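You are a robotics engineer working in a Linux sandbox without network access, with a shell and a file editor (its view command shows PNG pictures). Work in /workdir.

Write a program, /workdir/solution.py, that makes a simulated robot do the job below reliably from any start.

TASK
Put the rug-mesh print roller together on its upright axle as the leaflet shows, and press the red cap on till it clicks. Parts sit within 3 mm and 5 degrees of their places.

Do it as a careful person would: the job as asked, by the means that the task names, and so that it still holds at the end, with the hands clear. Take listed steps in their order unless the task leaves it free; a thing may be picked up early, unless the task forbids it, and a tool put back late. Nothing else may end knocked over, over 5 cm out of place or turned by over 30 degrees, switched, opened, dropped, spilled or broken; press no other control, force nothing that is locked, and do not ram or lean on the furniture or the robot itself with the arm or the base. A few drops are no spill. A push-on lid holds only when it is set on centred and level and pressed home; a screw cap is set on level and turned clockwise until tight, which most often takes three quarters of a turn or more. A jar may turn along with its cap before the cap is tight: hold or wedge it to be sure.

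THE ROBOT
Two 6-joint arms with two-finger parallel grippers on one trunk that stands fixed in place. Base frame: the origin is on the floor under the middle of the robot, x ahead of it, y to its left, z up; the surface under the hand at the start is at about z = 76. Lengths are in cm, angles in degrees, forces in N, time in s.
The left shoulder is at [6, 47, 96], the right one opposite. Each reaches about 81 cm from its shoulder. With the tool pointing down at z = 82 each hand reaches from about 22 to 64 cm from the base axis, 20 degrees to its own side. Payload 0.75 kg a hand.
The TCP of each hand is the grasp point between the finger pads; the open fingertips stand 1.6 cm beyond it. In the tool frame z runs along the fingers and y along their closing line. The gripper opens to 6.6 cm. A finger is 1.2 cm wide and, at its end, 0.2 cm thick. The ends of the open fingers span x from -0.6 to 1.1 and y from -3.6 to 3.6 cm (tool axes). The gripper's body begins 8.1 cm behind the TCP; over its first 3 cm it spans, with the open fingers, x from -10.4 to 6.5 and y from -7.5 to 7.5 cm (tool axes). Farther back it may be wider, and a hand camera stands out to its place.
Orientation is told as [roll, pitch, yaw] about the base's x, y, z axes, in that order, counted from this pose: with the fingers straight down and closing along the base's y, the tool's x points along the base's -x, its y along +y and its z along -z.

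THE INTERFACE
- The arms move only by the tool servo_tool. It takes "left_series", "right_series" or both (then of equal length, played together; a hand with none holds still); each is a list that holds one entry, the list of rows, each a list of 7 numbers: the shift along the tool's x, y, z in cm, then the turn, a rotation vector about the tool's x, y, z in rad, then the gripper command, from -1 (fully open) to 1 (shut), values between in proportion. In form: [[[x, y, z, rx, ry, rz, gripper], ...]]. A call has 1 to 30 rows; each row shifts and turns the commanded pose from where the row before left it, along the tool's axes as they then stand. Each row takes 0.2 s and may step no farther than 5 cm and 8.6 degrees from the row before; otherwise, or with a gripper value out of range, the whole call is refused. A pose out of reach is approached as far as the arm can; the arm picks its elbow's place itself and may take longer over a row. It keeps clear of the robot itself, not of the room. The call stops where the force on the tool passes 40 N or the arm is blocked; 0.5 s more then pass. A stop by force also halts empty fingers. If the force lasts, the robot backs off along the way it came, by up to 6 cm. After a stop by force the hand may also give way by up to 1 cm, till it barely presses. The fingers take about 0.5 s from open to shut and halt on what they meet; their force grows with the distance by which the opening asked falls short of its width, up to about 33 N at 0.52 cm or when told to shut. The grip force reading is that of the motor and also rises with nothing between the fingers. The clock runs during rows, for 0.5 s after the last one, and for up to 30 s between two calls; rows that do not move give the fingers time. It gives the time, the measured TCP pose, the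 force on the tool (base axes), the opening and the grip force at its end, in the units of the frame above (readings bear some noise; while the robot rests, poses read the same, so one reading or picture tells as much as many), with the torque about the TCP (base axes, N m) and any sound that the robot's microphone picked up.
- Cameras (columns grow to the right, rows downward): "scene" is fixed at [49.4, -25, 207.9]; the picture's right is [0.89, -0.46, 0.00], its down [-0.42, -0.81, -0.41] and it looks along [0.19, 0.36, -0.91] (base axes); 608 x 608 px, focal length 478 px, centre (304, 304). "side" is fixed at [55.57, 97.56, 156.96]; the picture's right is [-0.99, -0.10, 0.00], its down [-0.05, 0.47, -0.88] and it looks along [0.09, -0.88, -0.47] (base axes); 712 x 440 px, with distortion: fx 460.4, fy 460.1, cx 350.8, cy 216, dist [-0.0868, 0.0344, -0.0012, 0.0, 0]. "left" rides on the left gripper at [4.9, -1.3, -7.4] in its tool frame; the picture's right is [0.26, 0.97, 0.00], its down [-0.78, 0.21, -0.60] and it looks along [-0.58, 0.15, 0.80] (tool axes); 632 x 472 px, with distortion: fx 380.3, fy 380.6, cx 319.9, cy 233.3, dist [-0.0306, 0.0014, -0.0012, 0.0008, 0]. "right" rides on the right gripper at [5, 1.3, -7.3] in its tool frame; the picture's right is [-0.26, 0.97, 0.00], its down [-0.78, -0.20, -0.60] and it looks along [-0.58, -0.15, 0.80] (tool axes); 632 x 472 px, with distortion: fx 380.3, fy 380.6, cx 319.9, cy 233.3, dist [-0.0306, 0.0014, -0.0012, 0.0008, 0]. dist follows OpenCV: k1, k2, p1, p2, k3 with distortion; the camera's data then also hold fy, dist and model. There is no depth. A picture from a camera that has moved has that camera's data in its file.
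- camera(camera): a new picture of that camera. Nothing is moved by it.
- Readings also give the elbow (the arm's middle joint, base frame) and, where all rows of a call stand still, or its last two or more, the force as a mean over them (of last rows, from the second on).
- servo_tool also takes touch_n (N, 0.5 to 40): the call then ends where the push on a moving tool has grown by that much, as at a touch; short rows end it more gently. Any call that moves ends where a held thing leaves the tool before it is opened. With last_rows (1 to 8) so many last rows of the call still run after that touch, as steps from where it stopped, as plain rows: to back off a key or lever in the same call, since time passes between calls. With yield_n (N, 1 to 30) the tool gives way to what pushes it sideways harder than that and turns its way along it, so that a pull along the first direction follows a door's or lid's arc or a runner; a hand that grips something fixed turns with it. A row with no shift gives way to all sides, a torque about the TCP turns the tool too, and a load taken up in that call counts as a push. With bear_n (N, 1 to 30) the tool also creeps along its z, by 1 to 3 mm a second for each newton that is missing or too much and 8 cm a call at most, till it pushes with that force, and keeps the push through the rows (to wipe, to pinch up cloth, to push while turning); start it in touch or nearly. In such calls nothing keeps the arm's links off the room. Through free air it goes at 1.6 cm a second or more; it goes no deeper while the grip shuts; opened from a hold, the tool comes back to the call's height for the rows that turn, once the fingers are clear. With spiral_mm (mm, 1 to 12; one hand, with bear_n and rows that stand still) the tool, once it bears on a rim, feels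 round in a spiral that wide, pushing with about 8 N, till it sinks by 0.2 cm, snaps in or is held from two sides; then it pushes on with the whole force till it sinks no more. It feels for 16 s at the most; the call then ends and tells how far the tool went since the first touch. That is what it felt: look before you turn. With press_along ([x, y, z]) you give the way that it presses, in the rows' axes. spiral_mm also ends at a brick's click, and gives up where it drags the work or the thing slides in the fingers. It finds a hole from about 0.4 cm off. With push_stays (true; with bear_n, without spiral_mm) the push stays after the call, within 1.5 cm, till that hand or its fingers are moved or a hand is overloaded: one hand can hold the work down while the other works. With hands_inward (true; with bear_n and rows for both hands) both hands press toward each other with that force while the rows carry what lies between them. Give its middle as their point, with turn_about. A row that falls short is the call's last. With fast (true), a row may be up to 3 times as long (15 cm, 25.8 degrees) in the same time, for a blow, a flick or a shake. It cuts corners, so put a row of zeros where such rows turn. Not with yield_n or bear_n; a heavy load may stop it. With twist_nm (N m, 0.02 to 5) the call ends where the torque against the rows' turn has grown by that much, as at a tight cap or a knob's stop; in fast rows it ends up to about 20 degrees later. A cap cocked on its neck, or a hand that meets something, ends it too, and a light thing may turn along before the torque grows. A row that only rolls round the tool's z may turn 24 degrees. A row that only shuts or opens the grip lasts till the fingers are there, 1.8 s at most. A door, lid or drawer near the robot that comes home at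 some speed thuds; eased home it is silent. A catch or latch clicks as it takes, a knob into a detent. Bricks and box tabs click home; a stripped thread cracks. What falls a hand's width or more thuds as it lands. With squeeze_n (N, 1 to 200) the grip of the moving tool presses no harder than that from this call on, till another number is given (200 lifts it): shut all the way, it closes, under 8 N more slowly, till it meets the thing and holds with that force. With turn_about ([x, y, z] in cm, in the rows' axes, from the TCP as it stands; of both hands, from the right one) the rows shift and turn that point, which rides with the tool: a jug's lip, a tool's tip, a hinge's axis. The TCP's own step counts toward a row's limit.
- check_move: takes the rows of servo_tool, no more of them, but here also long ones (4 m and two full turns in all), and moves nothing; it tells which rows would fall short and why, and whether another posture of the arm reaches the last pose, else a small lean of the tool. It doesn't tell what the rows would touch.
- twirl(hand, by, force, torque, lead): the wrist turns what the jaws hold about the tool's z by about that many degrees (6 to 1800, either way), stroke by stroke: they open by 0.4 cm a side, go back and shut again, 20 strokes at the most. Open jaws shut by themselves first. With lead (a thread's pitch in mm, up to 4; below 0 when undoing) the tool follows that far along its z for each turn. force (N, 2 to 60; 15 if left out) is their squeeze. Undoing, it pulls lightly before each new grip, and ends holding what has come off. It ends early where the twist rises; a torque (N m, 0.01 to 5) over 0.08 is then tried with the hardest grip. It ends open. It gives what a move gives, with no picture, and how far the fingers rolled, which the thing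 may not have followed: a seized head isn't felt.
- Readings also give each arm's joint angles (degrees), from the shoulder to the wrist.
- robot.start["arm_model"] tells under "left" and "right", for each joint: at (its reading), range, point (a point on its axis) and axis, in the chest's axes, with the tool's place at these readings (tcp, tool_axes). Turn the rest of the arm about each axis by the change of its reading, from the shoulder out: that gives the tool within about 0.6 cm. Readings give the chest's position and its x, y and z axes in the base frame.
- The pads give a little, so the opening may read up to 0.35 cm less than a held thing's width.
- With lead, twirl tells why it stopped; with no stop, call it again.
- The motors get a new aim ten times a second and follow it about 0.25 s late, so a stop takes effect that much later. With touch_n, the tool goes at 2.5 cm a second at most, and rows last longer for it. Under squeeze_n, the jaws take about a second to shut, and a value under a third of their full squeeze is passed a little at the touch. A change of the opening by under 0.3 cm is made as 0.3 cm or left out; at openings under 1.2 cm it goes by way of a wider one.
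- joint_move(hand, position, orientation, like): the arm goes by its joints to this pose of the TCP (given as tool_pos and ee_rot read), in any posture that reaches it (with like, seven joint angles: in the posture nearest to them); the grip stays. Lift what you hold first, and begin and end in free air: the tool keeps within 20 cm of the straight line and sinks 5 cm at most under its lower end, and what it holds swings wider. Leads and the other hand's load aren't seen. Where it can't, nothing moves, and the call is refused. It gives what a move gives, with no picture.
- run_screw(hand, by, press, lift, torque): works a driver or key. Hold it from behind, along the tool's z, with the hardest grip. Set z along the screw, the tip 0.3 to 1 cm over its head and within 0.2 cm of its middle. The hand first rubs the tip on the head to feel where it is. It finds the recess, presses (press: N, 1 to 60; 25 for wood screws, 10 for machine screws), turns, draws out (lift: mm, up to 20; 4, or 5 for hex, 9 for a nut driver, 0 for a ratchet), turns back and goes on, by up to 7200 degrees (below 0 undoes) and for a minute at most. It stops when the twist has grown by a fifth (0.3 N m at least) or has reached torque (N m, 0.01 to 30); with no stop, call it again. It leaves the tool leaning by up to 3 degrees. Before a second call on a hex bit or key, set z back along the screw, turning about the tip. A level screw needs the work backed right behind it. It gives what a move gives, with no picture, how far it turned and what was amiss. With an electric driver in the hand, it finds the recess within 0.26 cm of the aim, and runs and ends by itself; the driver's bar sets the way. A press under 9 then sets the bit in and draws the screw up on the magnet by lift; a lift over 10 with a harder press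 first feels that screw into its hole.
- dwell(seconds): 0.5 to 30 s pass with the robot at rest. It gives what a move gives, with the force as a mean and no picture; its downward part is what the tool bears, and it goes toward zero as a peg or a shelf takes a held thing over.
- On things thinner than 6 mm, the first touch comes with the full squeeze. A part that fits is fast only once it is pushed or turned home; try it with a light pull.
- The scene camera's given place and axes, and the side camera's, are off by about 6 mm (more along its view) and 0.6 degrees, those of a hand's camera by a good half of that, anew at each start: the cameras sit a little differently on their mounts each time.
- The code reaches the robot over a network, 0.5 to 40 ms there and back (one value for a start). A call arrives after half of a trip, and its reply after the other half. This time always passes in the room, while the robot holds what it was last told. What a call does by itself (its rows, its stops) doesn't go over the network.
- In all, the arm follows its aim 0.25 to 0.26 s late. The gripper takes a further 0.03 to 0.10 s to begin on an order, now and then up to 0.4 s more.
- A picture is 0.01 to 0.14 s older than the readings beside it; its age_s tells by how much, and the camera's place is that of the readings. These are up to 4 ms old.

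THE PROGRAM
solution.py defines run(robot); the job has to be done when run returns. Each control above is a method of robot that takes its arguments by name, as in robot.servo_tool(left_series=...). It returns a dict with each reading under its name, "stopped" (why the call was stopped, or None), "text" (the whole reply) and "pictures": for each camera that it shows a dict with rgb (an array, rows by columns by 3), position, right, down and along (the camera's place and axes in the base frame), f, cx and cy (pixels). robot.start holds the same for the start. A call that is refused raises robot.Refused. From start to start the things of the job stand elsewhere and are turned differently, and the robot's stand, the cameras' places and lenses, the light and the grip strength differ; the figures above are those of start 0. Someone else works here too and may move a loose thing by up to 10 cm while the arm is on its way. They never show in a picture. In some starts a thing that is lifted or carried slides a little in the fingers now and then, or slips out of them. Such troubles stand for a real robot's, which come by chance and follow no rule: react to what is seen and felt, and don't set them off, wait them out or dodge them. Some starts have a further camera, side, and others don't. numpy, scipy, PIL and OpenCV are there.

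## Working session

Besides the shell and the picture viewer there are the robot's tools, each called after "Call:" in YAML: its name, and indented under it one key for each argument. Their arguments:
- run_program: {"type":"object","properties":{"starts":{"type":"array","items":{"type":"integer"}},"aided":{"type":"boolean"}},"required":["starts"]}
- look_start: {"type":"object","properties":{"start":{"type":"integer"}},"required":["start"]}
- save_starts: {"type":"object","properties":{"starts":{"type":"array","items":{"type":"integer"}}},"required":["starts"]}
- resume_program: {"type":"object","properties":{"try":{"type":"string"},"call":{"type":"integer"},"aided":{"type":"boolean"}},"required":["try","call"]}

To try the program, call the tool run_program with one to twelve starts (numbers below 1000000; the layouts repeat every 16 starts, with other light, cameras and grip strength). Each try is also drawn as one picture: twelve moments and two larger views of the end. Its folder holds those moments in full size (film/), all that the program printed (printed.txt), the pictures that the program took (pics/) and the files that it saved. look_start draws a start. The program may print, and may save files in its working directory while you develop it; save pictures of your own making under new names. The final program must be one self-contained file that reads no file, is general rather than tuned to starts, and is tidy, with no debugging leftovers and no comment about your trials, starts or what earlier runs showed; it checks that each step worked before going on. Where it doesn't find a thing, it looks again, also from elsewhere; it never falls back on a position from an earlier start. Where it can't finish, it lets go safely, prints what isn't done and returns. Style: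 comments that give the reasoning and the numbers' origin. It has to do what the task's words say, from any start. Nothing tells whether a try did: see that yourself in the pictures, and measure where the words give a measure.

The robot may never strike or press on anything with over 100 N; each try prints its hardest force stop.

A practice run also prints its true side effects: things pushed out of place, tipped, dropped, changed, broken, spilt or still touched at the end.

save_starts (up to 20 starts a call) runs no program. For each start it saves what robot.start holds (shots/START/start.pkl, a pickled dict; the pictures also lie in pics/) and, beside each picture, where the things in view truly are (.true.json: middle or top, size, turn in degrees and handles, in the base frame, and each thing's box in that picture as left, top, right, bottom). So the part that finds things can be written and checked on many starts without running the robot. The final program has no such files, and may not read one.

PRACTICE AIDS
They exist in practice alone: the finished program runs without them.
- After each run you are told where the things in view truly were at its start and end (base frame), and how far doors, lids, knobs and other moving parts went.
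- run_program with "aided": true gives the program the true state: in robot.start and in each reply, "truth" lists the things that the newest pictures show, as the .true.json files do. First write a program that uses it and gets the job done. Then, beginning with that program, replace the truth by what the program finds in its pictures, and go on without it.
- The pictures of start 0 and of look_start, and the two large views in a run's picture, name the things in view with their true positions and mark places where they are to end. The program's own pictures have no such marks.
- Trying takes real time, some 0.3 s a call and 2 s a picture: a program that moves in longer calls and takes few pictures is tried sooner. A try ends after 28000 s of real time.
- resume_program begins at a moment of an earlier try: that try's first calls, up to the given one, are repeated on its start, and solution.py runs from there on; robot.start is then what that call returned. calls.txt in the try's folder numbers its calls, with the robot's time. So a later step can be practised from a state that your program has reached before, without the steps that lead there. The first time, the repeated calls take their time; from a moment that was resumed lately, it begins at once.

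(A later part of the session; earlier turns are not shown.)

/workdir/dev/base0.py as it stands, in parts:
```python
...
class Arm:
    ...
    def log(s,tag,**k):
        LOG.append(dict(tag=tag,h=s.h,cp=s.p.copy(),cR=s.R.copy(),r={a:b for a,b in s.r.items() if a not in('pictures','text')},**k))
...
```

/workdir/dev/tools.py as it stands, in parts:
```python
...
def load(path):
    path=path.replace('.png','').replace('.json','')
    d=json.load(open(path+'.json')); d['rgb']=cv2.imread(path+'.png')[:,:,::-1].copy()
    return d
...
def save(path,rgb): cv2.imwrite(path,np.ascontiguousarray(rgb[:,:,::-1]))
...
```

```bash
cd /workdir; cat > /tmp/a.py <<'E'
import pickle,numpy as np,json
np.set_printoptions(linewidth=200,suppress=True,precision=3)
for n in (0,7):
  s=pickle.load(open(f'shots/{n}/start.pkl','rb'))
  print([k for k in s], s['chest position'], s['chest axes'])
  for h in ('left','right'):
    m=s['arm_model'][h]
    for k,v in m.items(): print(h,k,v)
print({k:v for k,v in s['pictures']['left'].items() if k!='rgb'})
for n in range(16):
  s=pickle.load(open(f'shots/{n}/start.pkl','rb')); print(s['chest position'],s['left_tool_pos'],s['right_tool_pos'],s['pictures']['scene']['position'],s['pictures']['left']['f'])
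E
python /tmp/a.py
```

```text
['stopped', 'text', 'time_s', 'left_tool_pos', 'left_ee_rot', 'left_contact_force', 'left_torque', 'left_finger_gap', 'left_grip_force', 'left_joint angles', 'left_elbow', 'right_tool_pos', 'right_ee_rot', 'right_contact_force', 'right_torque', 'right_finger_gap', 'right_grip_force', 'right_joint angles', 'right_elbow', 'chest position', 'chest axes', 'pictures', 'arm_model'] [0.02, -0.02, 95.99] [[1.0, 0.0, 0.0], [0.0, 1.0, 0.0], [0.0, 0.0, 1.0]]
left at [59.63, 8.39, 0.0, 74.33, 0.03, 98.52, 59.42]
left range [[-175.0, 175.0], [-104.0, 70.0], [0.0, 0.0], [2.0, 178.0], [-175.0, 175.0], [-105.0, 126.0], [-175.0, 175.0]]
left point [[6.0, 47.0, -4.81], [6.0, 47.0, 0.0], [6.0, 47.0, 0.0], [11.19, 38.14, 28.81], [21.22, 21.02, 31.34], [26.24, 12.46, 32.61], [26.12, 12.66, 22.14]]
left axis [[0.0, 0.0, -1.0], [0.8628, 0.5055, 0.0], [0.0, 0.0, 0.0], [0.8628, 0.5055, 0.0], [-0.5015, 0.8559, -0.1266], [0.8628, 0.5055, -0.0005], [0.0114, -0.0185, 0.9998]]
left slides [False, False, False, False, False, False, False]
left tcp [26.02, 12.83, 12.64]
left tool_axes [[-0.9999, 0.0029, 0.0107], [0.0031, 0.9998, 0.0185], [-0.0106, 0.0185, -0.9998]]
right at [60.67, 17.13, 0.0, 69.42, 0.12, 94.71, 60.42]
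right range [[-175.0, 175.0], [-104.0, 70.0], [0.0, 0.0], [2.0, 178.0], [-175.0, 175.0], [-105.0, 126.0], [-175.0, 175.0]]
right point [[6.0, -47.0, -4.8], [6.0, -47.0, 0.0], [6.0, -47.0, 0.0], [13.12, -34.34, 26.92], [22.89, -16.93, 28.12], [27.78, -8.23, 28.72], [27.65, -8.42, 18.25]]
right axis [[0.0, 0.0, 1.0], [-0.8718, 0.4898, 0.0], [0.0, 0.0, 0.0], [-0.8718, 0.4898, 0.0], [0.4889, 0.8702, 0.0602], [-0.8719, 0.4897, 0.0021], [-0.0126, -0.0181, -0.9998]]
right slides [False, False, False, False, False, False, False]
right tcp [27.54, -8.59, 8.75]
right tool_axes [[-0.9999, -0.0036, 0.0118], [-0.0039, 0.9998, -0.018], [-0.0118, -0.0181, -0.9998]]
['stopped', 'text', 'time_s', 'left_tool_pos', 'left_ee_rot', 'left_contact_force', 'left_torque', 'left_finger_gap', 'left_grip_force', 'left_joint angles', 'left_elbow', 'right_tool_pos', 'right_ee_rot', 'right_contact_force', 'right_torque', 'right_finger_gap', 'right_grip_force', 'right_joint angles', 'right_elbow', 'chest position', 'chest axes', 'pictures', 'arm_model'] [-0.01, 0.0, 95.99] [[1.0, -0.0002, 0.0], [0.0002, 1.0, 0.0], [0.0, 0.0, 1.0]]
left at [52.49, 19.76, 0.0, 69.84, 0.08, 91.72, 52.26]
left range [[-175.0, 175.0], [-104.0, 70.0], [0.0, 0.0], [2.0, 178.0], [-175.0, 175.0], [-105.0, 126.0], [-175.0, 175.0]]
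left point [[6.0, 47.0, -4.8], [6.0, 47.0, 0.0], [6.0, 47.0, 0.0], [15.59, 34.51, 26.22], [27.77, 18.65, 26.36], [33.86, 10.71, 26.43], [33.7, 10.9, 15.96]]
left axis [[0.0, 0.0, -1.0], [0.7932, 0.609, 0.0], [0.0, 0.0, 0.0], [0.7932, 0.609, 0.0], [-0.6089, 0.7932, -0.007], [0.7932, 0.609, -0.0014], [0.0151, -0.0174, 0.9997]]
left slides [False, False, False, False, False, False, False]
left tcp [33.56, 11.06, 6.46]
left tool_axes [[-0.9999, 0.0031, 0.0144], [0.0033, 0.9998, 0.0174], [-0.0143, 0.0174, -0.9997]]
right at [31.39, 6.77, 0.0, 83.09, 0.06, 91.33, 31.18]
right range [[-175.0, 175.0], [-104.0, 70.0], [0.0, 0.0], [2.0, 178.0], [-175.0, 175.0], [-105.0, 126.0], [-175.0, 175.0]]
right point [[6.0, -47.0, -4.81], [6.0, -47.0, 0.0], [6.0, -47.0, 0.0], [14.07, -42.08, 29.09], [31.14, -31.66, 29.14], [39.68, -26.45, 29.16], [39.48, -26.56, 18.69]]
right axis [[0.0, 0.0, 1.0], [-0.5208, 0.8537, 0.0], [0.0, 0.0, 0.0], [-0.5208, 0.8537, 0.0], [0.8537, 0.5208, 0.0025], [-0.5208, 0.8537, 0.0011], [-0.0182, -0.0099, -0.9998]]
right slides [False, False, False, False, False, False, False]
right tcp [39.32, -26.65, 9.19]
right tool_axes [[-0.9998, -0.0027, 0.0174], [-0.0029, 0.9999, -0.0098], [-0.0174, -0.0099, -0.9998]]
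{'position': array([ 28.8 ,   9.72, 109.94]), 'right': array([-0.252,  0.968,  0.021]), 'down': array([0.785, 0.192, 0.589]), 'along': array([ 0.566,  0.165, -0.808]), 'f': 380.3, 'cx': 319.9, 'cy': 233.3, 'fy': 380.6, 'dist': array([-0.031,  0.001, -0.001,  0.001,  0.   ]), 'model': 'radial', 'age_s': 0.041}
[0.02, -0.02, 95.99] [26.02, 12.82, 108.65] [27.55, -8.6, 104.75] [ 49.4 -25.  207.9] 380.3
[0.0, -0.0, 96.01] [32.36, 14.38, 102.48] [38.55, -22.1, 102.58] [ 54.29 -17.18 213.25] 380.3
[0.01, -0.01, 96.0] [32.7, 13.53, 102.44] [31.07, -16.87, 106.3] [ 20.07   4.78 205.15] 380.3
[-0.0, 0.01, 96.0] [33.13, 12.41, 102.49] [28.82, -20.55, 113.89] [ 36.88 -28.9  205.39] 380.3
[-0.0, -0.0, 95.99] [31.36, 16.46, 106.76] [33.31, -11.59, 102.45] [ 64.48  30.13 208.95] 380.3
[-0.0, -0.0, 95.99] [35.44, 22.15, 102.59] [27.04, -10.15, 106.62] [ 56.58  -4.45 209.92] 380.3
[0.02, -0.0, 96.01] [33.91, 10.0, 102.42] [37.09, -19.17, 102.54] [ 12.54   6.3  203.4 ] 380.3
[-0.01, 0.0, 95.99] [33.59, 11.04, 102.45] [39.32, -26.66, 105.2] [ 19.67 -22.05 206.14] 380.3
[0.0, -0.01, 96.02] [27.59, 8.87, 109.68] [33.29, -11.61, 102.46] [ 40.21  38.73 204.06] 380.3
[0.0, -0.0, 96.0] [26.4, 11.98, 108.83] [27.12, -9.93, 106.91] [ 47.    12.39 212.18] 380.3
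[-0.0, 0.01, 95.99] [28.32, 5.87, 105.32] [33.54, -24.92, 109.68] [ 54.29 -11.24 213.92] 380.3
[0.01, -0.01, 96.0] [31.04, 16.92, 109.96] [32.55, -13.62, 102.46] [ 54.94  26.55 211.64] 380.3
[0.01, -0.01, 95.99] [35.45, 22.27, 104.68] [27.4, -9.23, 107.58] [ 40.34 -15.07 210.7 ] 380.3
[0.01, 0.01, 95.98] [27.57, 8.97, 108.59] [31.62, -15.77, 104.63] [ 47.06  13.5  211.49] 380.3
[0.01, 0.0, 96.0] [32.34, 14.36, 102.48] [32.22, -14.55, 102.52] [ 54.2   31.31 208.29] 380.3
[0.01, 0.01, 96.0] [32.51, 13.91, 102.48] [26.92, -10.49, 106.44] [ 46.34  -9.55 210.26] 380.3
```

```bash
cd /workdir; cat > /tmp/a.py <<'E'
import sys; sys.path.insert(0,'/workdir/dev')
from tools import *
L=pickle.load(open('runs/006_start4/log.pkl','rb'))
E=[e for e in L['log'] if e['tag']=='pic' and e['cam']=='left']
im=np.max([e['pic']['rgb'] for e in E],0).astype(float)
im=(255*(im/255)**.5).astype(np.uint8)
im=cv2.resize(im,None,fx=2,fy=2,interpolation=cv2.INTER_CUBIC)
save('tmp/g.png',im)
E
python /tmp/a.py
```

```text
(no output)
```

View /workdir/tmp/g.png

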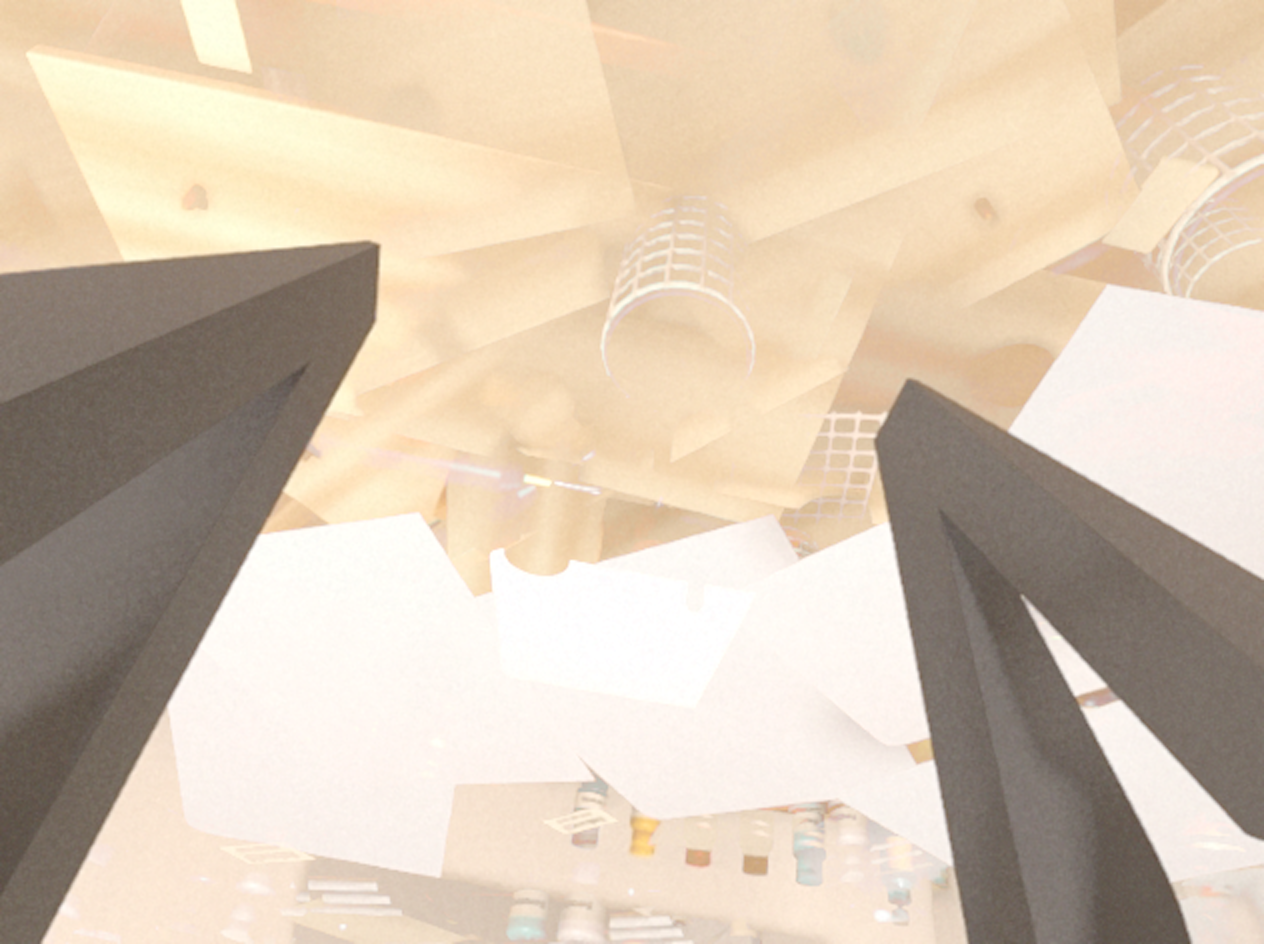

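```bash
mkdir -p /workdir/src; cd /workdir; cat > src/b_geom.py <<'E'


# ---------------------------------------------------------------- geometry

def unit(v):
    v = np.asarray(v, float)
    return v / (np.linalg.norm(v, axis=-1, keepdims=True) + 1e-12)


def norm(v):
    return np.linalg.norm(v, axis=-1)


def dot(a, b):
    return (a * b).sum(-1)


def spin(axis, angle):
    """Rotation matrices about coordinate axis 0, 1 or 2, for any shape of angle."""
    angle = np.asarray(angle, float)
    out = np.zeros(angle.shape + (3, 3))
    i, j = (axis + 1) % 3, (axis + 2) % 3
    out[..., axis, axis] = 1
    out[..., i, i] = out[..., j, j] = np.cos(angle)
    out[..., j, i] = np.sin(angle)
    out[..., i, j] = -np.sin(angle)
    return out


def pose(rotation, position):
    """4 x 4 poses; like the helpers below it takes whole arrays of them."""
    position = np.asarray(position, float)
    out = np.zeros(np.broadcast_shapes(rotation.shape[:-2], position.shape[:-1]) + (4, 4))
    out[..., :3, :3], out[..., :3, 3], out[..., 3, 3] = rotation, position, 1
    return out


def turned(frame, vectors):
    return (frame[..., :3, :3] @ np.asarray(vectors, float)[..., None])[..., 0]


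def placed(frame, points):
    return turned(frame, points) + frame[..., :3, 3]


def shifted(frame, by):
    return pose(frame[..., :3, :3], frame[..., :3, 3] + by)


def nudge(six):
    """Pose from a rotation vector (rad) and a shift."""
    return pose(Rotation.from_rotvec(six[:3]).as_matrix(), six[3:])


def turn_between(a, b):
    """Rotation vector, in a's axes, that takes pose a to pose b."""
    return Rotation.from_matrix(a[:3, :3].T @ b[:3, :3]).as_rotvec()


def blend(a, b, share):
    rotation = a[:3, :3] @ Rotation.from_rotvec(share * turn_between(a, b)).as_matrix()
    return pose(rotation, a[:3, 3] + share * (b[:3, 3] - a[:3, 3]))


def along(axis):
    """Rotations whose z is the given axis."""
    axis = unit(axis)
    return spin(2, np.arctan2(axis[..., 1], axis[..., 0])) @ spin(1, np.arccos(axis[..., 2]))


def attitude(heading, lean):
    """Fingers down, then swung towards the heading by lean, the closing line level."""
    return spin(2, heading) @ spin(1, np.pi - np.asarray(lean))


def ring(count):
    angle = 2 * np.pi * (np.arange(count) + 0.5) / count
    return np.c_[np.cos(angle), np.sin(angle), np.zeros(count)]


def lattice(*ranges):
    return np.stack(np.meshgrid(*ranges, indexing="ij"), -1).reshape(-1, len(ranges))


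def forward(joints):
    """Tool pose about the shoulder, and how far the tool sinks per radian of each joint."""
    q = np.moveaxis(joints, -1, 0)
    heading = spin(2, q[0])
    elbow = turned(heading @ spin(1, q[1]), UPPER_ARM)
    forearm = heading @ spin(1, q[1] + q[2])
    wrist = elbow + FOREARM * forearm[..., 2]
    rolled = forearm @ spin(2, q[3])
    rotation = rolled @ spin(1, q[4]) @ spin(2, q[5])
    tcp = wrist + HAND * rotation[..., 2]
    levers = np.zeros_like(joints)
    for k, (axis, point) in enumerate([(heading[..., 1], 0), (heading[..., 1], elbow),
                                       (forearm[..., 2], wrist), (rolled[..., 1], wrist)]):
        levers[..., k + 1] = -np.cross(axis, tcp - point)[..., 2]
    return pose(rotation, tcp), levers


def inverse(tool):
    """Joint angles for a tool pose about the shoulder, elbow up and wrist bent down."""
    wrist = tool[..., :3, 3] - HAND * tool[..., :3, 2]
    upper, crook = norm(UPPER_ARM), np.arctan2(UPPER_ARM[0], UPPER_ARM[2])
    cosine = (dot(wrist, wrist) - upper ** 2 - FOREARM ** 2) / (2 * upper * FOREARM)
    bend = np.arccos(np.clip(cosine, -1, 1))
    heading = np.arctan2(wrist[..., 1], wrist[..., 0])
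    pitch = (np.arctan2(norm(wrist[..., :2]), wrist[..., 2])
             - np.arctan2(FOREARM * np.sin(bend), upper + FOREARM * np.cos(bend)))
    rest = np.swapaxes(spin(2, heading) @ spin(1, pitch + bend), -1, -2) @ tool[..., :3, :3]
    return np.stack([heading, pitch - crook, bend + crook,
                     np.arctan2(rest[..., 1, 2], rest[..., 0, 2]),
                     np.arccos(np.clip(rest[..., 2, 2], -1, 1)),
                     np.arctan2(rest[..., 2, 1], -rest[..., 2, 0])], -1)
E
cat > src/a_head.py <<'E'
import cv2
import numpy as np
from numpy.linalg import inv
from scipy.spatial.transform import Rotation

DEG = np.pi / 180
UP = np.array([0.0, 0.0, 1.0])

# Link lengths, read off robot.start["arm_model"].
UPPER_ARM = np.array([6.0, 0.0, 30.0])
FOREARM, HAND = 30.0, 19.98
E
cat > /tmp/a.py <<'E'
exec(open('src/a_head.py').read()+open('src/b_geom.py').read())
import pickle
np.set_printoptions(linewidth=200,suppress=True,precision=3)
L=pickle.load(open('runs/006_start4/log.pkl','rb'))
for e in L['log']:
    if e['tag']=='pic' and e['cam']!='scene':
        h=e['cam']; s=1 if h=='right' else -1
        R=Rotation.from_euler('xyz',e['r'][h+'_ee_rot'],degrees=True).as_matrix()@np.diag([-1,1,-1.])
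        T=pose(R,np.array(e['r'][h+'_tool_pos'])-[6,-47*s,96])
        q=inverse(T); qq=np.array(e['r'][h+'_joint angles'])[[0,1,3,4,5,6]]*[s,1,1,s,1,s]
        d=e['pic']; C=pose(np.array([d['right'],d['down'],d['along']]).T,d['position']-np.array([6,-47*s,96]))
        M=inv(T)@C
        print(h,q/DEG-qq,abs(forward(q)[0]-T).max().round(6),forward(q)[1],M[:3,3],M[:3,2],M[:3,0])
E
python /tmp/a.py
```

```text
left [-0.051 -0.095  0.098  0.068 -0.108 -0.017] 0.0 [ 0.    47.954 28.777  1.296 -1.214  0.   ] [ 4.797 -1.315 -7.46 ] [-0.576  0.153  0.803] [0.258 0.966 0.   ]
left [ 0.011 -0.109  0.152  0.014 -0.143  0.011] 0.0 [ 0.    46.097 31.498 -0.005  1.498  0.   ] [ 4.79  -1.289 -7.44 ] [-0.576  0.153  0.803] [0.257 0.966 0.   ]
left [ 0.021 -0.093  0.099 -0.08  -0.042 -0.064] 0.0 [ 0.    46.588 31.19   1.439  1.26   0.   ] [ 4.832 -1.232 -7.418] [-0.577  0.154  0.802] [ 0.257  0.966 -0.   ]
left [-0.048 -0.013 -0.06  -0.001  0.078 -0.086] 0.0 [ 0.    55.265 31.83  -6.578  1.665  0.   ] [ 4.787 -1.29  -7.42 ] [-0.577  0.152  0.803] [0.256 0.966 0.001]
left [-0.007 -0.083  0.211 -0.016 -0.033 -0.05 ] 0.0 [ 0.    54.385 31.216  0.072  1.639  0.   ] [ 4.768 -1.267 -7.429] [-0.577  0.153  0.802] [0.257 0.966 0.   ]
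left [-0.05  -0.082  0.058 -0.012  0.016 -0.035] 0.0 [ 0.    48.186 30.105  0.097  1.397  0.   ] [ 4.815 -1.276 -7.415] [-0.577  0.153  0.802] [0.257 0.966 0.   ]
left [ 0.004 -0.146  0.163 -0.035 -0.01   0.033] 0.0 [ 0.    44.156 29.107 -0.102  1.704  0.   ] [ 4.779 -1.254 -7.44 ] [-0.577  0.154  0.802] [0.258 0.966 0.   ]
right [ 0.004 -0.052  0.141  0.049 -0.084 -0.005] 0.0 [ 0.    40.397 28.415 -1.191 -1.363  0.   ] [ 4.789  1.157 -7.406] [-0.577 -0.153  0.802] [-0.255  0.967  0.001]
right [-0.001 -0.171  0.169 -0.029 -0.103  0.102] 0.0 [ 0.    45.03  24.742  0.146 -5.169  0.   ] [ 4.872  1.133 -7.377] [-0.576 -0.152  0.803] [-0.255  0.967  0.001]
right [ 0.008 -0.124  0.059 -0.063 -0.077  0.111] 0.0 [ 0.    38.419 31.492 -0.252  1.617  0.   ] [ 4.916  1.121 -7.408] [-0.577 -0.151  0.803] [-0.254  0.967 -0.   ]
right [-0.082 -0.146  0.11   0.046 -0.091 -0.064] 0.0 [ 0.    40.133 30.242 -1.728  0.655  0.   ] [ 4.931  1.222 -7.421] [-0.576 -0.152  0.803] [-0.255  0.967 -0.   ]
right [-0.023 -0.051  0.125  0.028  0.011  0.081] 0.0 [ 0.    45.556 31.071  6.246  1.497  0.   ] [ 4.813  1.168 -7.363] [-0.578 -0.152  0.802] [-0.255  0.967 -0.   ]
right [ 0.008 -0.063  0.014 -0.021  0.092  0.074] 0.0 [ 0.    53.864 33.935  2.646  4.233  0.   ] [ 4.836  1.149 -7.391] [-0.578 -0.151  0.802] [-0.254  0.967 -0.001]
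right [-0.043 -0.086  0.147  0.028 -0.134 -0.056] 0.0 [ 0.    53.124 33.695 -2.537  4.168  0.   ] [ 4.938  1.203 -7.415] [-0.576 -0.152  0.803] [-0.255  0.967  0.   ]
right [-0.025 -0.096  0.149  0.021 -0.051  0.021] 0.0 [ 0.    54.867 35.442 -0.104  7.224  0.   ] [ 4.905  1.179 -7.433] [-0.577 -0.152  0.802] [-0.256  0.967 -0.   ]
right [-0.003 -0.146  0.171  0.025 -0.126  0.089] 0.0 [ 0.    54.672 31.49  -0.009  1.672  0.   ] [ 4.877  1.152 -7.412] [-0.577 -0.152  0.803] [-0.255  0.967 -0.   ]
right [ 0.01  -0.186  0.143 -0.029 -0.052  0.052] 0.0 [ 0.    45.652 29.429  0.096  1.566  0.   ] [ 4.899  1.174 -7.391] [-0.577 -0.152  0.802] [-0.255  0.967  0.   ]
```

```bash
cd /workdir; cat > /tmp/a.py <<'E'
exec(open('src/a_head.py').read()+open('src/b_geom.py').read())
import pickle,glob
np.set_printoptions(linewidth=200,suppress=True,precision=3)
U=[]
for n in range(16):
  s=pickle.load(open(f'shots/{n}/start.pkl','rb'))
  for h in ('left','right'):
    m=s['arm_model'][h]; P=np.array(m['point']); u=P[3]-P[1]; a=np.arctan2(norm(u[:2]),u[2])-m['at'][1]*DEG
    U.append([norm(u)*np.sin(a),norm(u)*np.cos(a),norm(P[5]-P[3]),norm(m['tcp']-P[5])])
U=np.array(U); print(U.mean(0),U.std(0)); UPPER_ARM=np.array([U[:,0].mean(),0,U[:,1].mean()]); FOREARM,HAND=U.mean(0)[2:]
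for f in ['runs/003_start3','runs/003_start6','runs/006_start4','runs/006_start7']:
  L=pickle.load(open(f+'/log.pkl','rb'))
  for hh in ('left','right'):
    A=[];B=[];D=[];Mv=[]
    for e in L['log']:
      if e['tag'] in('pic','move') and e['h']==hh:
        h=hh; s=1 if h=='right' else -1
        R=Rotation.from_euler('xyz',e['r'][h+'_ee_rot'],degrees=True).as_matrix()@np.diag([-1,1,-1.])
        T=pose(R,np.array(e['r'][h+'_tool_pos'])-[6,-47*s,96])
        qq=np.array(e['r'][h+'_joint angles'])[[0,1,3,4,5,6]]*[s,1,1,s,1,s]; F=forward(qq*DEG)[0]
        if e['tag']=='move': D.append((inv(F)@T)[:3,3]); continue
        if e['cam']!=h: continue
        d=e['pic']; C=pose(np.array([d['right'],d['down'],d['along']]).T,d['position']-np.array([6,-47*s,96]))
        A.append((inv(T)@C)[:3,3]);B.append((inv(F)@C)[:3,3])
    print(f,h,'cam-tool',np.mean(A,0),np.std(A,0),'cam-fk',np.mean(B,0),np.std(B,0),'tool-fk',np.mean(D,0),np.std(D,0))
E
python /tmp/a.py; cat dev/exp1.py
```

```text
[ 5.956 30.    29.999 19.974] [0.004 0.003 0.005 0.002]
runs/003_start3 left cam-tool [ 4.997 -1.372 -7.316] [0.032 0.016 0.017] cam-fk [ 4.987 -1.381 -7.316] [0.044 0.026 0.031] tool-fk [-0.019 -0.008 -0.007] [0.033 0.028 0.031]
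runs/003_start3 right cam-tool [ 4.656  1.281 -7.022] [0.029 0.04  0.021] cam-fk [ 4.653  1.285 -7.018] [0.039 0.048 0.026] tool-fk [-0.008  0.002  0.   ] [0.026 0.032 0.03 ]
runs/003_start6 left cam-tool [ 4.896 -1.322 -7.439] [0.021 0.035 0.016] cam-fk [ 4.895 -1.327 -7.442] [0.03  0.03  0.025] tool-fk [-0.01  -0.001 -0.008] [0.027 0.028 0.033]
runs/003_start6 right cam-tool [ 4.871  1.413 -7.401] [0.053 0.034 0.015] cam-fk [ 4.872  1.412 -7.404] [0.05  0.032 0.028] tool-fk [-0.005 -0.006 -0.008] [0.023 0.032 0.024]
runs/006_start4 left cam-tool [ 4.795 -1.275 -7.432] [0.02  0.025 0.015] cam-fk [ 4.804 -1.294 -7.426] [0.013 0.041 0.026] tool-fk [ 0.004 -0.018 -0.002] [0.023 0.021 0.027]
runs/006_start4 right cam-tool [ 4.877  1.166 -7.402] [0.048 0.029 0.02 ] cam-fk [ 4.881  1.162 -7.402] [0.056 0.021 0.038] tool-fk [ 0.    -0.011 -0.003] [0.017 0.018 0.033]
runs/006_start7 left cam-tool [ 4.889 -1.268 -7.442] [0.024 0.029 0.019] cam-fk [ 4.886 -1.273 -7.462] [0.037 0.033 0.023] tool-fk [-0.009 -0.    -0.024] [0.024 0.02  0.028]
runs/006_start7 right cam-tool [ 4.756  1.344 -7.396] [0.03  0.042 0.022] cam-fk [ 4.75   1.344 -7.39 ] [0.028 0.046 0.034] tool-fk [-0.016 -0.003 -0.001] [0.016 0.022 0.019]
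def run(robot):
    A={h:Arm(robot,h) for h in SH}
    b=np.array(thing(robot.start,'roller project board')[0]['centre']); ax=np.array([b[0]+2.5,b[1]+3.6,87.3])
    for h,sg in (('right',-1),('left',1)):
        A[h].move([30,sg*36,103],ori(-sg*25,0))
    for h,sg in (('left',1),('right',-1)):
        a=A[h]
        views=[]
        for x,y,z,yaw,lean in [(28,14,104,0,0),(28,14,104,-sg*45,0),(30,2,100,-sg*30,10),(34,22,100,-sg*70,5),(36,24,96,-sg*90,10),(30,12,96,0,10),(28,8,94,0,30),(32,20,98,sg*20,0),(38,18,96,-sg*50,-10)]:
            views.append(([x,sg*y,z],ori(yaw,lean),0))
        yaw=radial(h,ax); u=np.array([np.cos(np.radians(yaw)),np.sin(np.radians(yaw)),0]); t=np.array([-u[1],u[0],0])
        far=np.linalg.norm((ax-SH[h])[:2])
        lean=25 if far<61 else 40
        for du,dt,dz in [(-8,0,8),(-4,0,4),(-4,3,4),(-4,0,4),(-4,-3,4),(-4,0,4),(-1,0,4),(-4,0,4),(-7,0,4),(-4,0,4),(-4,0,8),(-4,0,4),(0,0,3),(0,0,6)]:
            views.append((ax+du*u+dt*t+[0,0,dz],ori(yaw,lean),1))
        for i,(p,R,direct) in enumerate(views):
            a.move(p,R,step=2.5); a.show('v%d'%i); a.pic('v')
        a.move(a.p-8*u+[0,0,4]); a.move([30,sg*36,103],ori(-sg*25,0))
    dump(robot)
```

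```bash
cd /workdir; cat > src/a_head.py <<'E'
from collections import namedtuple

import cv2
import numpy as np
from numpy.linalg import inv
from scipy.spatial.transform import Rotation

DEG = np.pi / 180
UP = np.array([0.0, 0.0, 1.0])

# Link lengths, read off robot.start["arm_model"].
UPPER_ARM = np.array([5.956, 0.0, 30.0])
FOREARM, HAND = 30.0, 19.974

TABLE_HEIGHT = 76.0
BOARD = np.array([9.0, 24.0, 0.9])

FINGER = np.array([0.55, 0.34, 0.082, 0.2, 0.45])
TIP = 1.6
E
cat > src/c_view.py <<'E'


# ---------------------------------------------------------------- pictures

# A model's edge, point by point: its direction, the way out of the body, and a weight that
# is 0 where the edge is hidden. tint tells how red, green and blue change on the way out;
# all zeros stands for a change of any kind.
Edge = namedtuple("Edge", "points tangents outward weight tint")
DARKER, LIGHTER, ANY = np.array([0, -0.7, -0.7]), np.array([0.8, 0.5, 0]), np.zeros(3)


def edge(points, tangents, outward, tint, weight=1.0):
    full = [np.broadcast_to(a, points.shape) for a in (tangents, outward, tint)]
    return Edge(points, full[0], full[1], np.broadcast_to(weight, len(points)), full[2])


def line(a, b, count, outward, tint, weight=1.0):
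    a, b = np.asarray(a, float), np.asarray(b, float)
    points = a + np.outer((np.arange(count) + 0.5) / count, b - a)
    return edge(points, unit(b - a), np.asarray(outward, float), tint, weight)


def joined(edges):
    return Edge(*(np.concatenate(field) for field in zip(*edges)))


class View:
    """A picture, freed of lens distortion, with the pose of its camera."""

    def __init__(self, picture, camera):
        self.lens = np.array([[picture["f"], 0, picture["cx"]],
                              [0, picture.get("fy", picture["f"]), picture["cy"]], [0, 0, 1.0]])
        rgb = np.ascontiguousarray(picture["rgb"]).astype(np.float32)
        rgb = cv2.undistort(rgb, self.lens, np.asarray(picture.get("dist", np.zeros(5)), float))
        self.rgb = cv2.GaussianBlur(rgb, (0, 0), 0.7)
        self.camera = camera
        self.open = np.ones(rgb.shape[:2], np.float32)

    def pixels(self, points, camera=None):
        camera = self.camera if camera is None else camera
        local = (points - camera[..., None, :3, 3]) @ camera[..., :3, :3] @ self.lens.T
        return local[..., :2] / np.maximum(local[..., 2:], 0.05)

    def sample(self, image, pixels):
        """Interpolated values of an image; 0 outside of it."""
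        flat = np.clip(pixels, -9, 9999).reshape(-1, 2).astype(np.float32)
        rows = np.resize(flat, (len(flat) // 1000 + 1, 1000, 2))
        values = cv2.remap(image, rows, None, cv2.INTER_LINEAR)
        values = values.reshape(-1, *image.shape[2:])[:len(flat)]
        return values.reshape(pixels.shape[:-1] + image.shape[2:])

    def sees(self, pixels):
        return self.sample(self.open, pixels) > 0.99

    def cover(self, corners, margin, camera=None):
        """Leave out what a convex body hides."""
        hull = cv2.convexHull(np.clip(self.pixels(corners, camera), -9999, 9999).astype(np.int32))
        cv2.fillConvexPoly(self.open, hull, 0)
        cv2.polylines(self.open, [hull], True, 0, 2 * margin + 1)

    def match(self, model, reach, camera=None, masked=True):
        """Search across each point of a model edge, up to reach pixels, for the real edge."""
        at = self.pixels(model.points, camera)
        normal = unit(self.pixels(model.points + 0.01 * model.tangents, camera) - at)[:, ::-1] * [1, -1]
        outward = self.pixels(model.points + 0.01 * model.outward, camera) - at
        normal *= np.where(dot(normal, outward) < 0, -1, 1)[:, None]
        steps = np.arange(-reach - 1, reach + 1.1, 0.5)
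        path = at[:, None] + steps[:, None] * normal[:, None]
        colours = self.sample(self.rgb, path)
        seen = self.sees(path) if masked else colours.max(-1) > 0
        level = colours.mean((1, 2))[:, None, None] + 20
        slope = (colours[:, 2:] - colours[:, :-2]) / level
        strength = np.where(model.tint.any(1)[:, None], dot(slope, model.tint[:, None]), norm(slope))
        before, middle, after = strength[:, :-2], strength[:, 1:-1], strength[:, 2:]
        peaks = (middle >= before) & (middle > after) & seen[:, :-4] & seen[:, 4:]
        merit = np.sqrt(np.maximum(middle, 0)) * peaks * np.exp(-0.5 * (steps[2:-2] / reach) ** 2)
        best = np.arange(len(at)), merit.argmax(1)
        bend = np.minimum(before + after - 2 * middle, -1e-9)[best]
        offset = steps[2:-2][best[1]] + 0.25 * np.clip((before - after)[best] / bend, -2, 2)
        # Grain makes slopes of some 1.5 % a pixel; from 5 % on an edge is beyond doubt.
        trust = np.clip((middle[best] * peaks[best] - 0.015) / 0.035, 0, 1)
        visible = model.weight * seen[:, len(steps) // 2]
        return Match(at + offset[:, None] * normal, normal, trust * visible, visible)


Match = namedtuple("Match", "pixels normal weight visible")


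def misses(scenes, matches):
    return np.concatenate([dot(view.pixels(model.points, camera) - match.pixels, match.normal)
                           for (view, model, camera, _), match in zip(scenes, matches)])


def solve(model, matches, x, mean, spread, scale, noise):
    """Gauss-Newton steps on matched edges; misses beyond scale pixels lose their say."""
    weight = np.concatenate([match.weight for match in matches]) / noise ** 2
    for _ in range(2):
        miss = misses(model(x), matches)
        slopes = np.array([(misses(model(x + step), matches) - miss) * 1e3
                           for step in np.diag(spread) * 1e-3])
        weighted = slopes * weight / (1 + (miss / scale) ** 2) ** 2
        information = weighted @ slopes.T + np.eye(len(x))
        x = x - spread * np.linalg.solve(information, weighted @ miss + (x - mean) / spread)
    return x, inv(information) * np.outer(spread, spread)


Fit = namedtuple("Fit", "x covariance support seen matches")


def fit(model, x, spread, reaches, mean=None, noise=2.0):
    """Fit parameters x, expected within spread of mean, to the edges in some pictures.

    model(x) lists (view, edge, camera, masked). support tells, for each entry, the share
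    of the visible points that found an edge within about a pixel, and seen their number.
    """
    mean = x if mean is None else mean
    for reach in reaches:
        matches = [view.match(outline, reach, camera, masked) for view, outline, camera, masked in model(x)]
        x, covariance = solve(model, matches, x, mean, np.asarray(spread, float), reach / 2, noise)
    found = [(match.weight * np.exp(-0.5 * (misses([scene], [match]) / 1.2) ** 2)).sum()
             for scene, match in zip(model(x), matches)]
    seen = np.array([match.visible.sum() for match in matches])
    return Fit(x, covariance, np.array(found) / (seen + 1e-6), seen, matches)
E
cat > dev/lib.py <<'E'
import glob,pickle,sys,time,json,os
for _f in sorted(glob.glob('/workdir/src/[a-y]_*.py')): exec(compile(open(_f).read(),_f,'exec'))
np.set_printoptions(linewidth=200,suppress=True,precision=3)
def grid(ims,n):
    ims=list(ims)
    while len(ims)%n: ims.append(ims[0]*0)
    return np.vstack([np.hstack(ims[i:i+n]) for i in range(0,len(ims),n)])
def save(path,rgb): cv2.imwrite(path,np.ascontiguousarray(np.clip(rgb,0,255).astype(np.uint8)[:,:,::-1]))
def draw(im,uv,col=(255,0,255),s=1,r=0):
    for u,v in np.reshape(uv,(-1,2)):
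        u=int(round((u+.5)*s-.5));v=int(round((v+.5)*s-.5))
        if 0<=u<im.shape[1] and 0<=v<im.shape[0]: im[max(v-r,0):v+r+1,max(u-r,0):u+r+1]=col
def crop(view,centre,half,s,marks=(),gain=None):
    c=np.round(centre).astype(int); M=np.array([[s,0,(-c[0]+half+.5)*s-.5],[0,s,(-c[1]+half+.5)*s-.5]],float)
    im=cv2.warpAffine(view.rgb,M,(int(2*half*s),int(2*half*s)),flags=cv2.INTER_CUBIC)
    if gain: im=im*gain/np.percentile(im,98)
    im=np.clip(im,0,255).astype(np.uint8)
    for uv,col in marks: draw(im,np.reshape(uv,(-1,2))-c+half,col,s)
    return im
def load(run): return pickle.load(open(f'/workdir/runs/{run}/log.pkl','rb'))
RUNS=['003_start3','003_start6']+['006_start%d'%i for i in (1,2,4,5,7,8,10,12,13,14,15)]
E
cat > /tmp/a.py <<'E'
exec(open('dev/lib.py').read())
def fedge(F,gap=6.6):
    w,dw,di,t,dt=F[:5]; out=[]
    for s in (1,-1):
        g=gap/2
        out+= [line([-w,s*g,1.6],[w,s*g,1.6],10,[0,0,1],LIGHTER),
               line([w+dw*.1,s*(g+t+dt*.1),1.5],[w+dw*2.8,s*(g+t+dt*2.8),-1.2],20,[1,0,0],LIGHTER),
               line([-w-dw*.1,s*(g+di*.1),1.5],[-w-dw*5.5,s*(g+di*5.5),-3.9],20,[-1,0,0],LIGHTER)]
    return joined(out)
def mount(s):
    z=unit([-.577,-.1525*s,.8025]); x=unit([-.256*s,.9667,0]); x=unit(x-z*(x@z)); return pose(np.c_[x,np.cross(z,x),z],[4.85,1.3*s,-7.38])
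V=[]
for run in RUNS:
    L=load(run)
    for h,s in (('left',-1),('right',1)):
        E=[e for e in L['log'] if e['tag']=='pic' and e['cam']==h]
        p=dict(E[0]['pic']); p['rgb']=np.sort([e['pic']['rgb'] for e in E],0)[int(len(E)*.7)]
        V.append((View(p,mount(s)),s,E[0]['r'][h+'_finger_gap']))
F=np.array([.55,.34,.082,.2,.45]); sp=np.r_[[.4*DEG]*3,[.3]*3]
X=np.zeros((len(V),6))
for it in range(4):
    Ms=[]
    for i,(v,s,g) in enumerate(V):
        f=fit(lambda x:[(v,fedge(F),mount(s)@nudge(x),False)],X[i],sp,[25,12,6,3,2] if it==0 else [3,2],np.zeros(6),1.); X[i]=f.x; Ms.append(f.matches[0])
        if it==3: print(s,g,f.x[:3]/DEG,f.x[3:],f.support,np.sqrt(np.diag(f.covariance))[3:])
    n=len(V)
    def model(x):
        e=fedge(x[:5]); return [(v,e,mount(s)@nudge(x[5+6*i:11+6*i]),False) for i,(v,s,g) in enumerate(V)]
    x,C=solve(model,Ms,np.r_[F,X.ravel()],np.r_[.55,.34,.082,.2,.45,np.zeros(6*n)],np.r_[[.1]*5,np.tile(sp,n)],1.,1.); F=x[:5]; X=x[5:].reshape(-1,6); print(F,X.mean(0),X.std(0))
m=misses(model(x),Ms).reshape(n,-1); w=np.array([k.weight for k in Ms]); print(((m*w)[::2].sum(0)/(w[::2].sum(0)+1e-9)).round(1))
E
python /tmp/a.py
```

```text
[0.524 0.341 0.09  0.289 0.458] [-0.    -0.    -0.    -0.065  0.081  0.378] [0.004 0.003 0.005 0.175 0.152 0.313]
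[0.503 0.339 0.089 0.278 0.447] [-0.001 -0.     0.    -0.066  0.12   0.323] [0.004 0.002 0.004 0.18  0.148 0.321]
[0.483 0.341 0.091 0.268 0.415] [-0.001 -0.     0.    -0.069  0.159  0.269] [0.003 0.002 0.004 0.185 0.144 0.327]
-1 6.6 [-0.099  0.258  0.063] [ 0.277  0.361 -0.195] [0.406] [0.051 0.052 0.027]
1 6.6 [ 0.082 -0.088  0.148] [-0.232  0.02  -0.467] [0.498] [0.046 0.046 0.026]
-1 6.59 [ 0.156 -0.018  0.036] [0.016 0.408 0.432] [0.5] [0.037 0.038 0.021]
1 6.59 [ 0.154 -0.073  0.073] [-0.084  0.338 -0.061] [0.52] [0.037 0.04  0.022]
-1 6.6 [-0.343  0.002 -0.247] [-0.404  0.195  0.221] [0.478] [0.05  0.045 0.023]
1 6.6 [-0.079 -0.058 -0.037] [0.31  0.087 0.321] [0.511] [0.039 0.039 0.024]
-1 6.59 [-0.342 -0.291  0.174] [0.126 0.193 0.488] [0.389] [0.049 0.049 0.024]
1 6.59 [ 0.148 -0.03   0.192] [0.042 0.243 0.421] [0.517] [0.036 0.035 0.02 ]
-1 6.59 [ 0.097 -0.229 -0.48 ] [0.007 0.081 0.76 ] [0.645] [0.039 0.032 0.016]
1 6.59 [-0.097  0.136 -0.234] [-0.268 -0.162  0.805] [0.374] [0.047 0.047 0.023]
-1 6.6 [ 0.202 -0.18  -0.198] [0.036 0.382 0.149] [0.525] [0.037 0.038 0.021]
1 6.6 [0.386 0.138 0.079] [-0.057 -0.066  0.099] [0.635] [0.047 0.032 0.014]
-1 6.6 [-0.075 -0.148 -0.171] [-0.135  0.184  0.098] [0.501] [0.04  0.041 0.024]
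1 6.6 [0.053 0.018 0.262] [0.038 0.14  0.612] [0.528] [0.036 0.036 0.021]
-1 6.6 [-0.147 -0.111  0.44 ] [0.161 0.137 0.67 ] [0.413] [0.046 0.047 0.022]
1 6.6 [ 0.257 -0.252  0.049] [-0.038  0.16   0.215] [0.513] [0.037 0.039 0.022]
-1 6.6 [-0.326  0.053 -0.239] [-0.278  0.122  0.189] [0.496] [0.043 0.042 0.019]
1 6.6 [ 0.104 -0.003  0.08 ] [-0.202  0.046  0.184] [0.561] [0.042 0.039 0.022]
-1 6.59 [-0.024 -0.069 -0.075] [-0.071  0.137  0.54 ] [0.271] [0.054 0.042 0.03 ]
1 6.59 [-0.246  0.015  0.138] [-0.256  0.406  0.212] [0.347] [0.052 0.049 0.029]
-1 6.6 [-0.115 -0.204 -0.052] [-0.008  0.139  0.876] [0.411] [0.039 0.036 0.019]
1 6.6 [-0.222  0.024  0.083] [-0.205  0.246  0.118] [0.398] [0.051 0.052 0.026]
-1 6.61 [0.022 0.046 0.001] [-0.017  0.248  0.168] [0.508] [0.039 0.04  0.022]
1 6.61 [-0.072  0.075  0.134] [ 0.137  0.212 -0.178] [0.527] [0.039 0.04  0.023]
-1 6.61 [-0.226 -0.052 -0.543] [-0.347  0.063  0.259] [0.478] [0.043 0.042 0.022]
1 6.61 [0.157 0.06  0.429] [-0.282  0.151 -0.209] [0.586] [0.039 0.038 0.021]
[0.462 0.343 0.091 0.265 0.38 ] [-0.001 -0.001  0.    -0.068  0.2    0.215] [0.003 0.002 0.004 0.191 0.146 0.335]
[-0.1  0.7  0.2  0.1  0.2  0.1  0.5  0.1 -0.   0.1 -0.8  0.2  0.9  0.3  0.8 -0.7 -1.1 -0.7 -0.4 -0.   0.7  0.6  1.2  0.5  1.9 -0.6  0.6 -0.4  0.6 -1.3 -0.   0.   0.   0.   0.1 -0.   0.  -0.2  0.1
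  0.   0.1  0.   0.1 -0.2 -0.3 -0.1  0.  -0.1 -0.  -0.2  0.2  0.5 -0.2 -0.3 -0.2 -0.1 -0.1 -0.1 -0.  -0.1  0.   0.7 -0.2 -0.  -0.7 -0.3 -1.  -0.4  0.1  0.4  0.3  0.3  0.4  0.4  1.6 -0.1 -0.4  0.
  0.  -0.7 -0.2  0.1  0.1  0.2  0.1  0.1  0.1  0.1  0.   0.   0.  -0.  -0.3 -0.  -0.  -0.  -0.1 -0.1 -0.  -0.1]
```

```bash
cd /workdir; cat >> /tmp/a.py <<'E'
ims=[]
for i in (0,1,8):
    v,s,g=V[i]; C=mount(s)@nudge(X[i]); uv=v.pixels(fedge(F).points,C)
    for k in (5,55): ims.append(crop(v,uv[k]+[0,30],75,3.5,[(uv,(255,0,255)),(uv+.3,(255,0,255)),(Ms[i].pixels,(0,255,0))],gain=330))
save('tmp/g.png',grid(ims,3))
E
python /tmp/a.py >/dev/null
```

```text
(no output)
```

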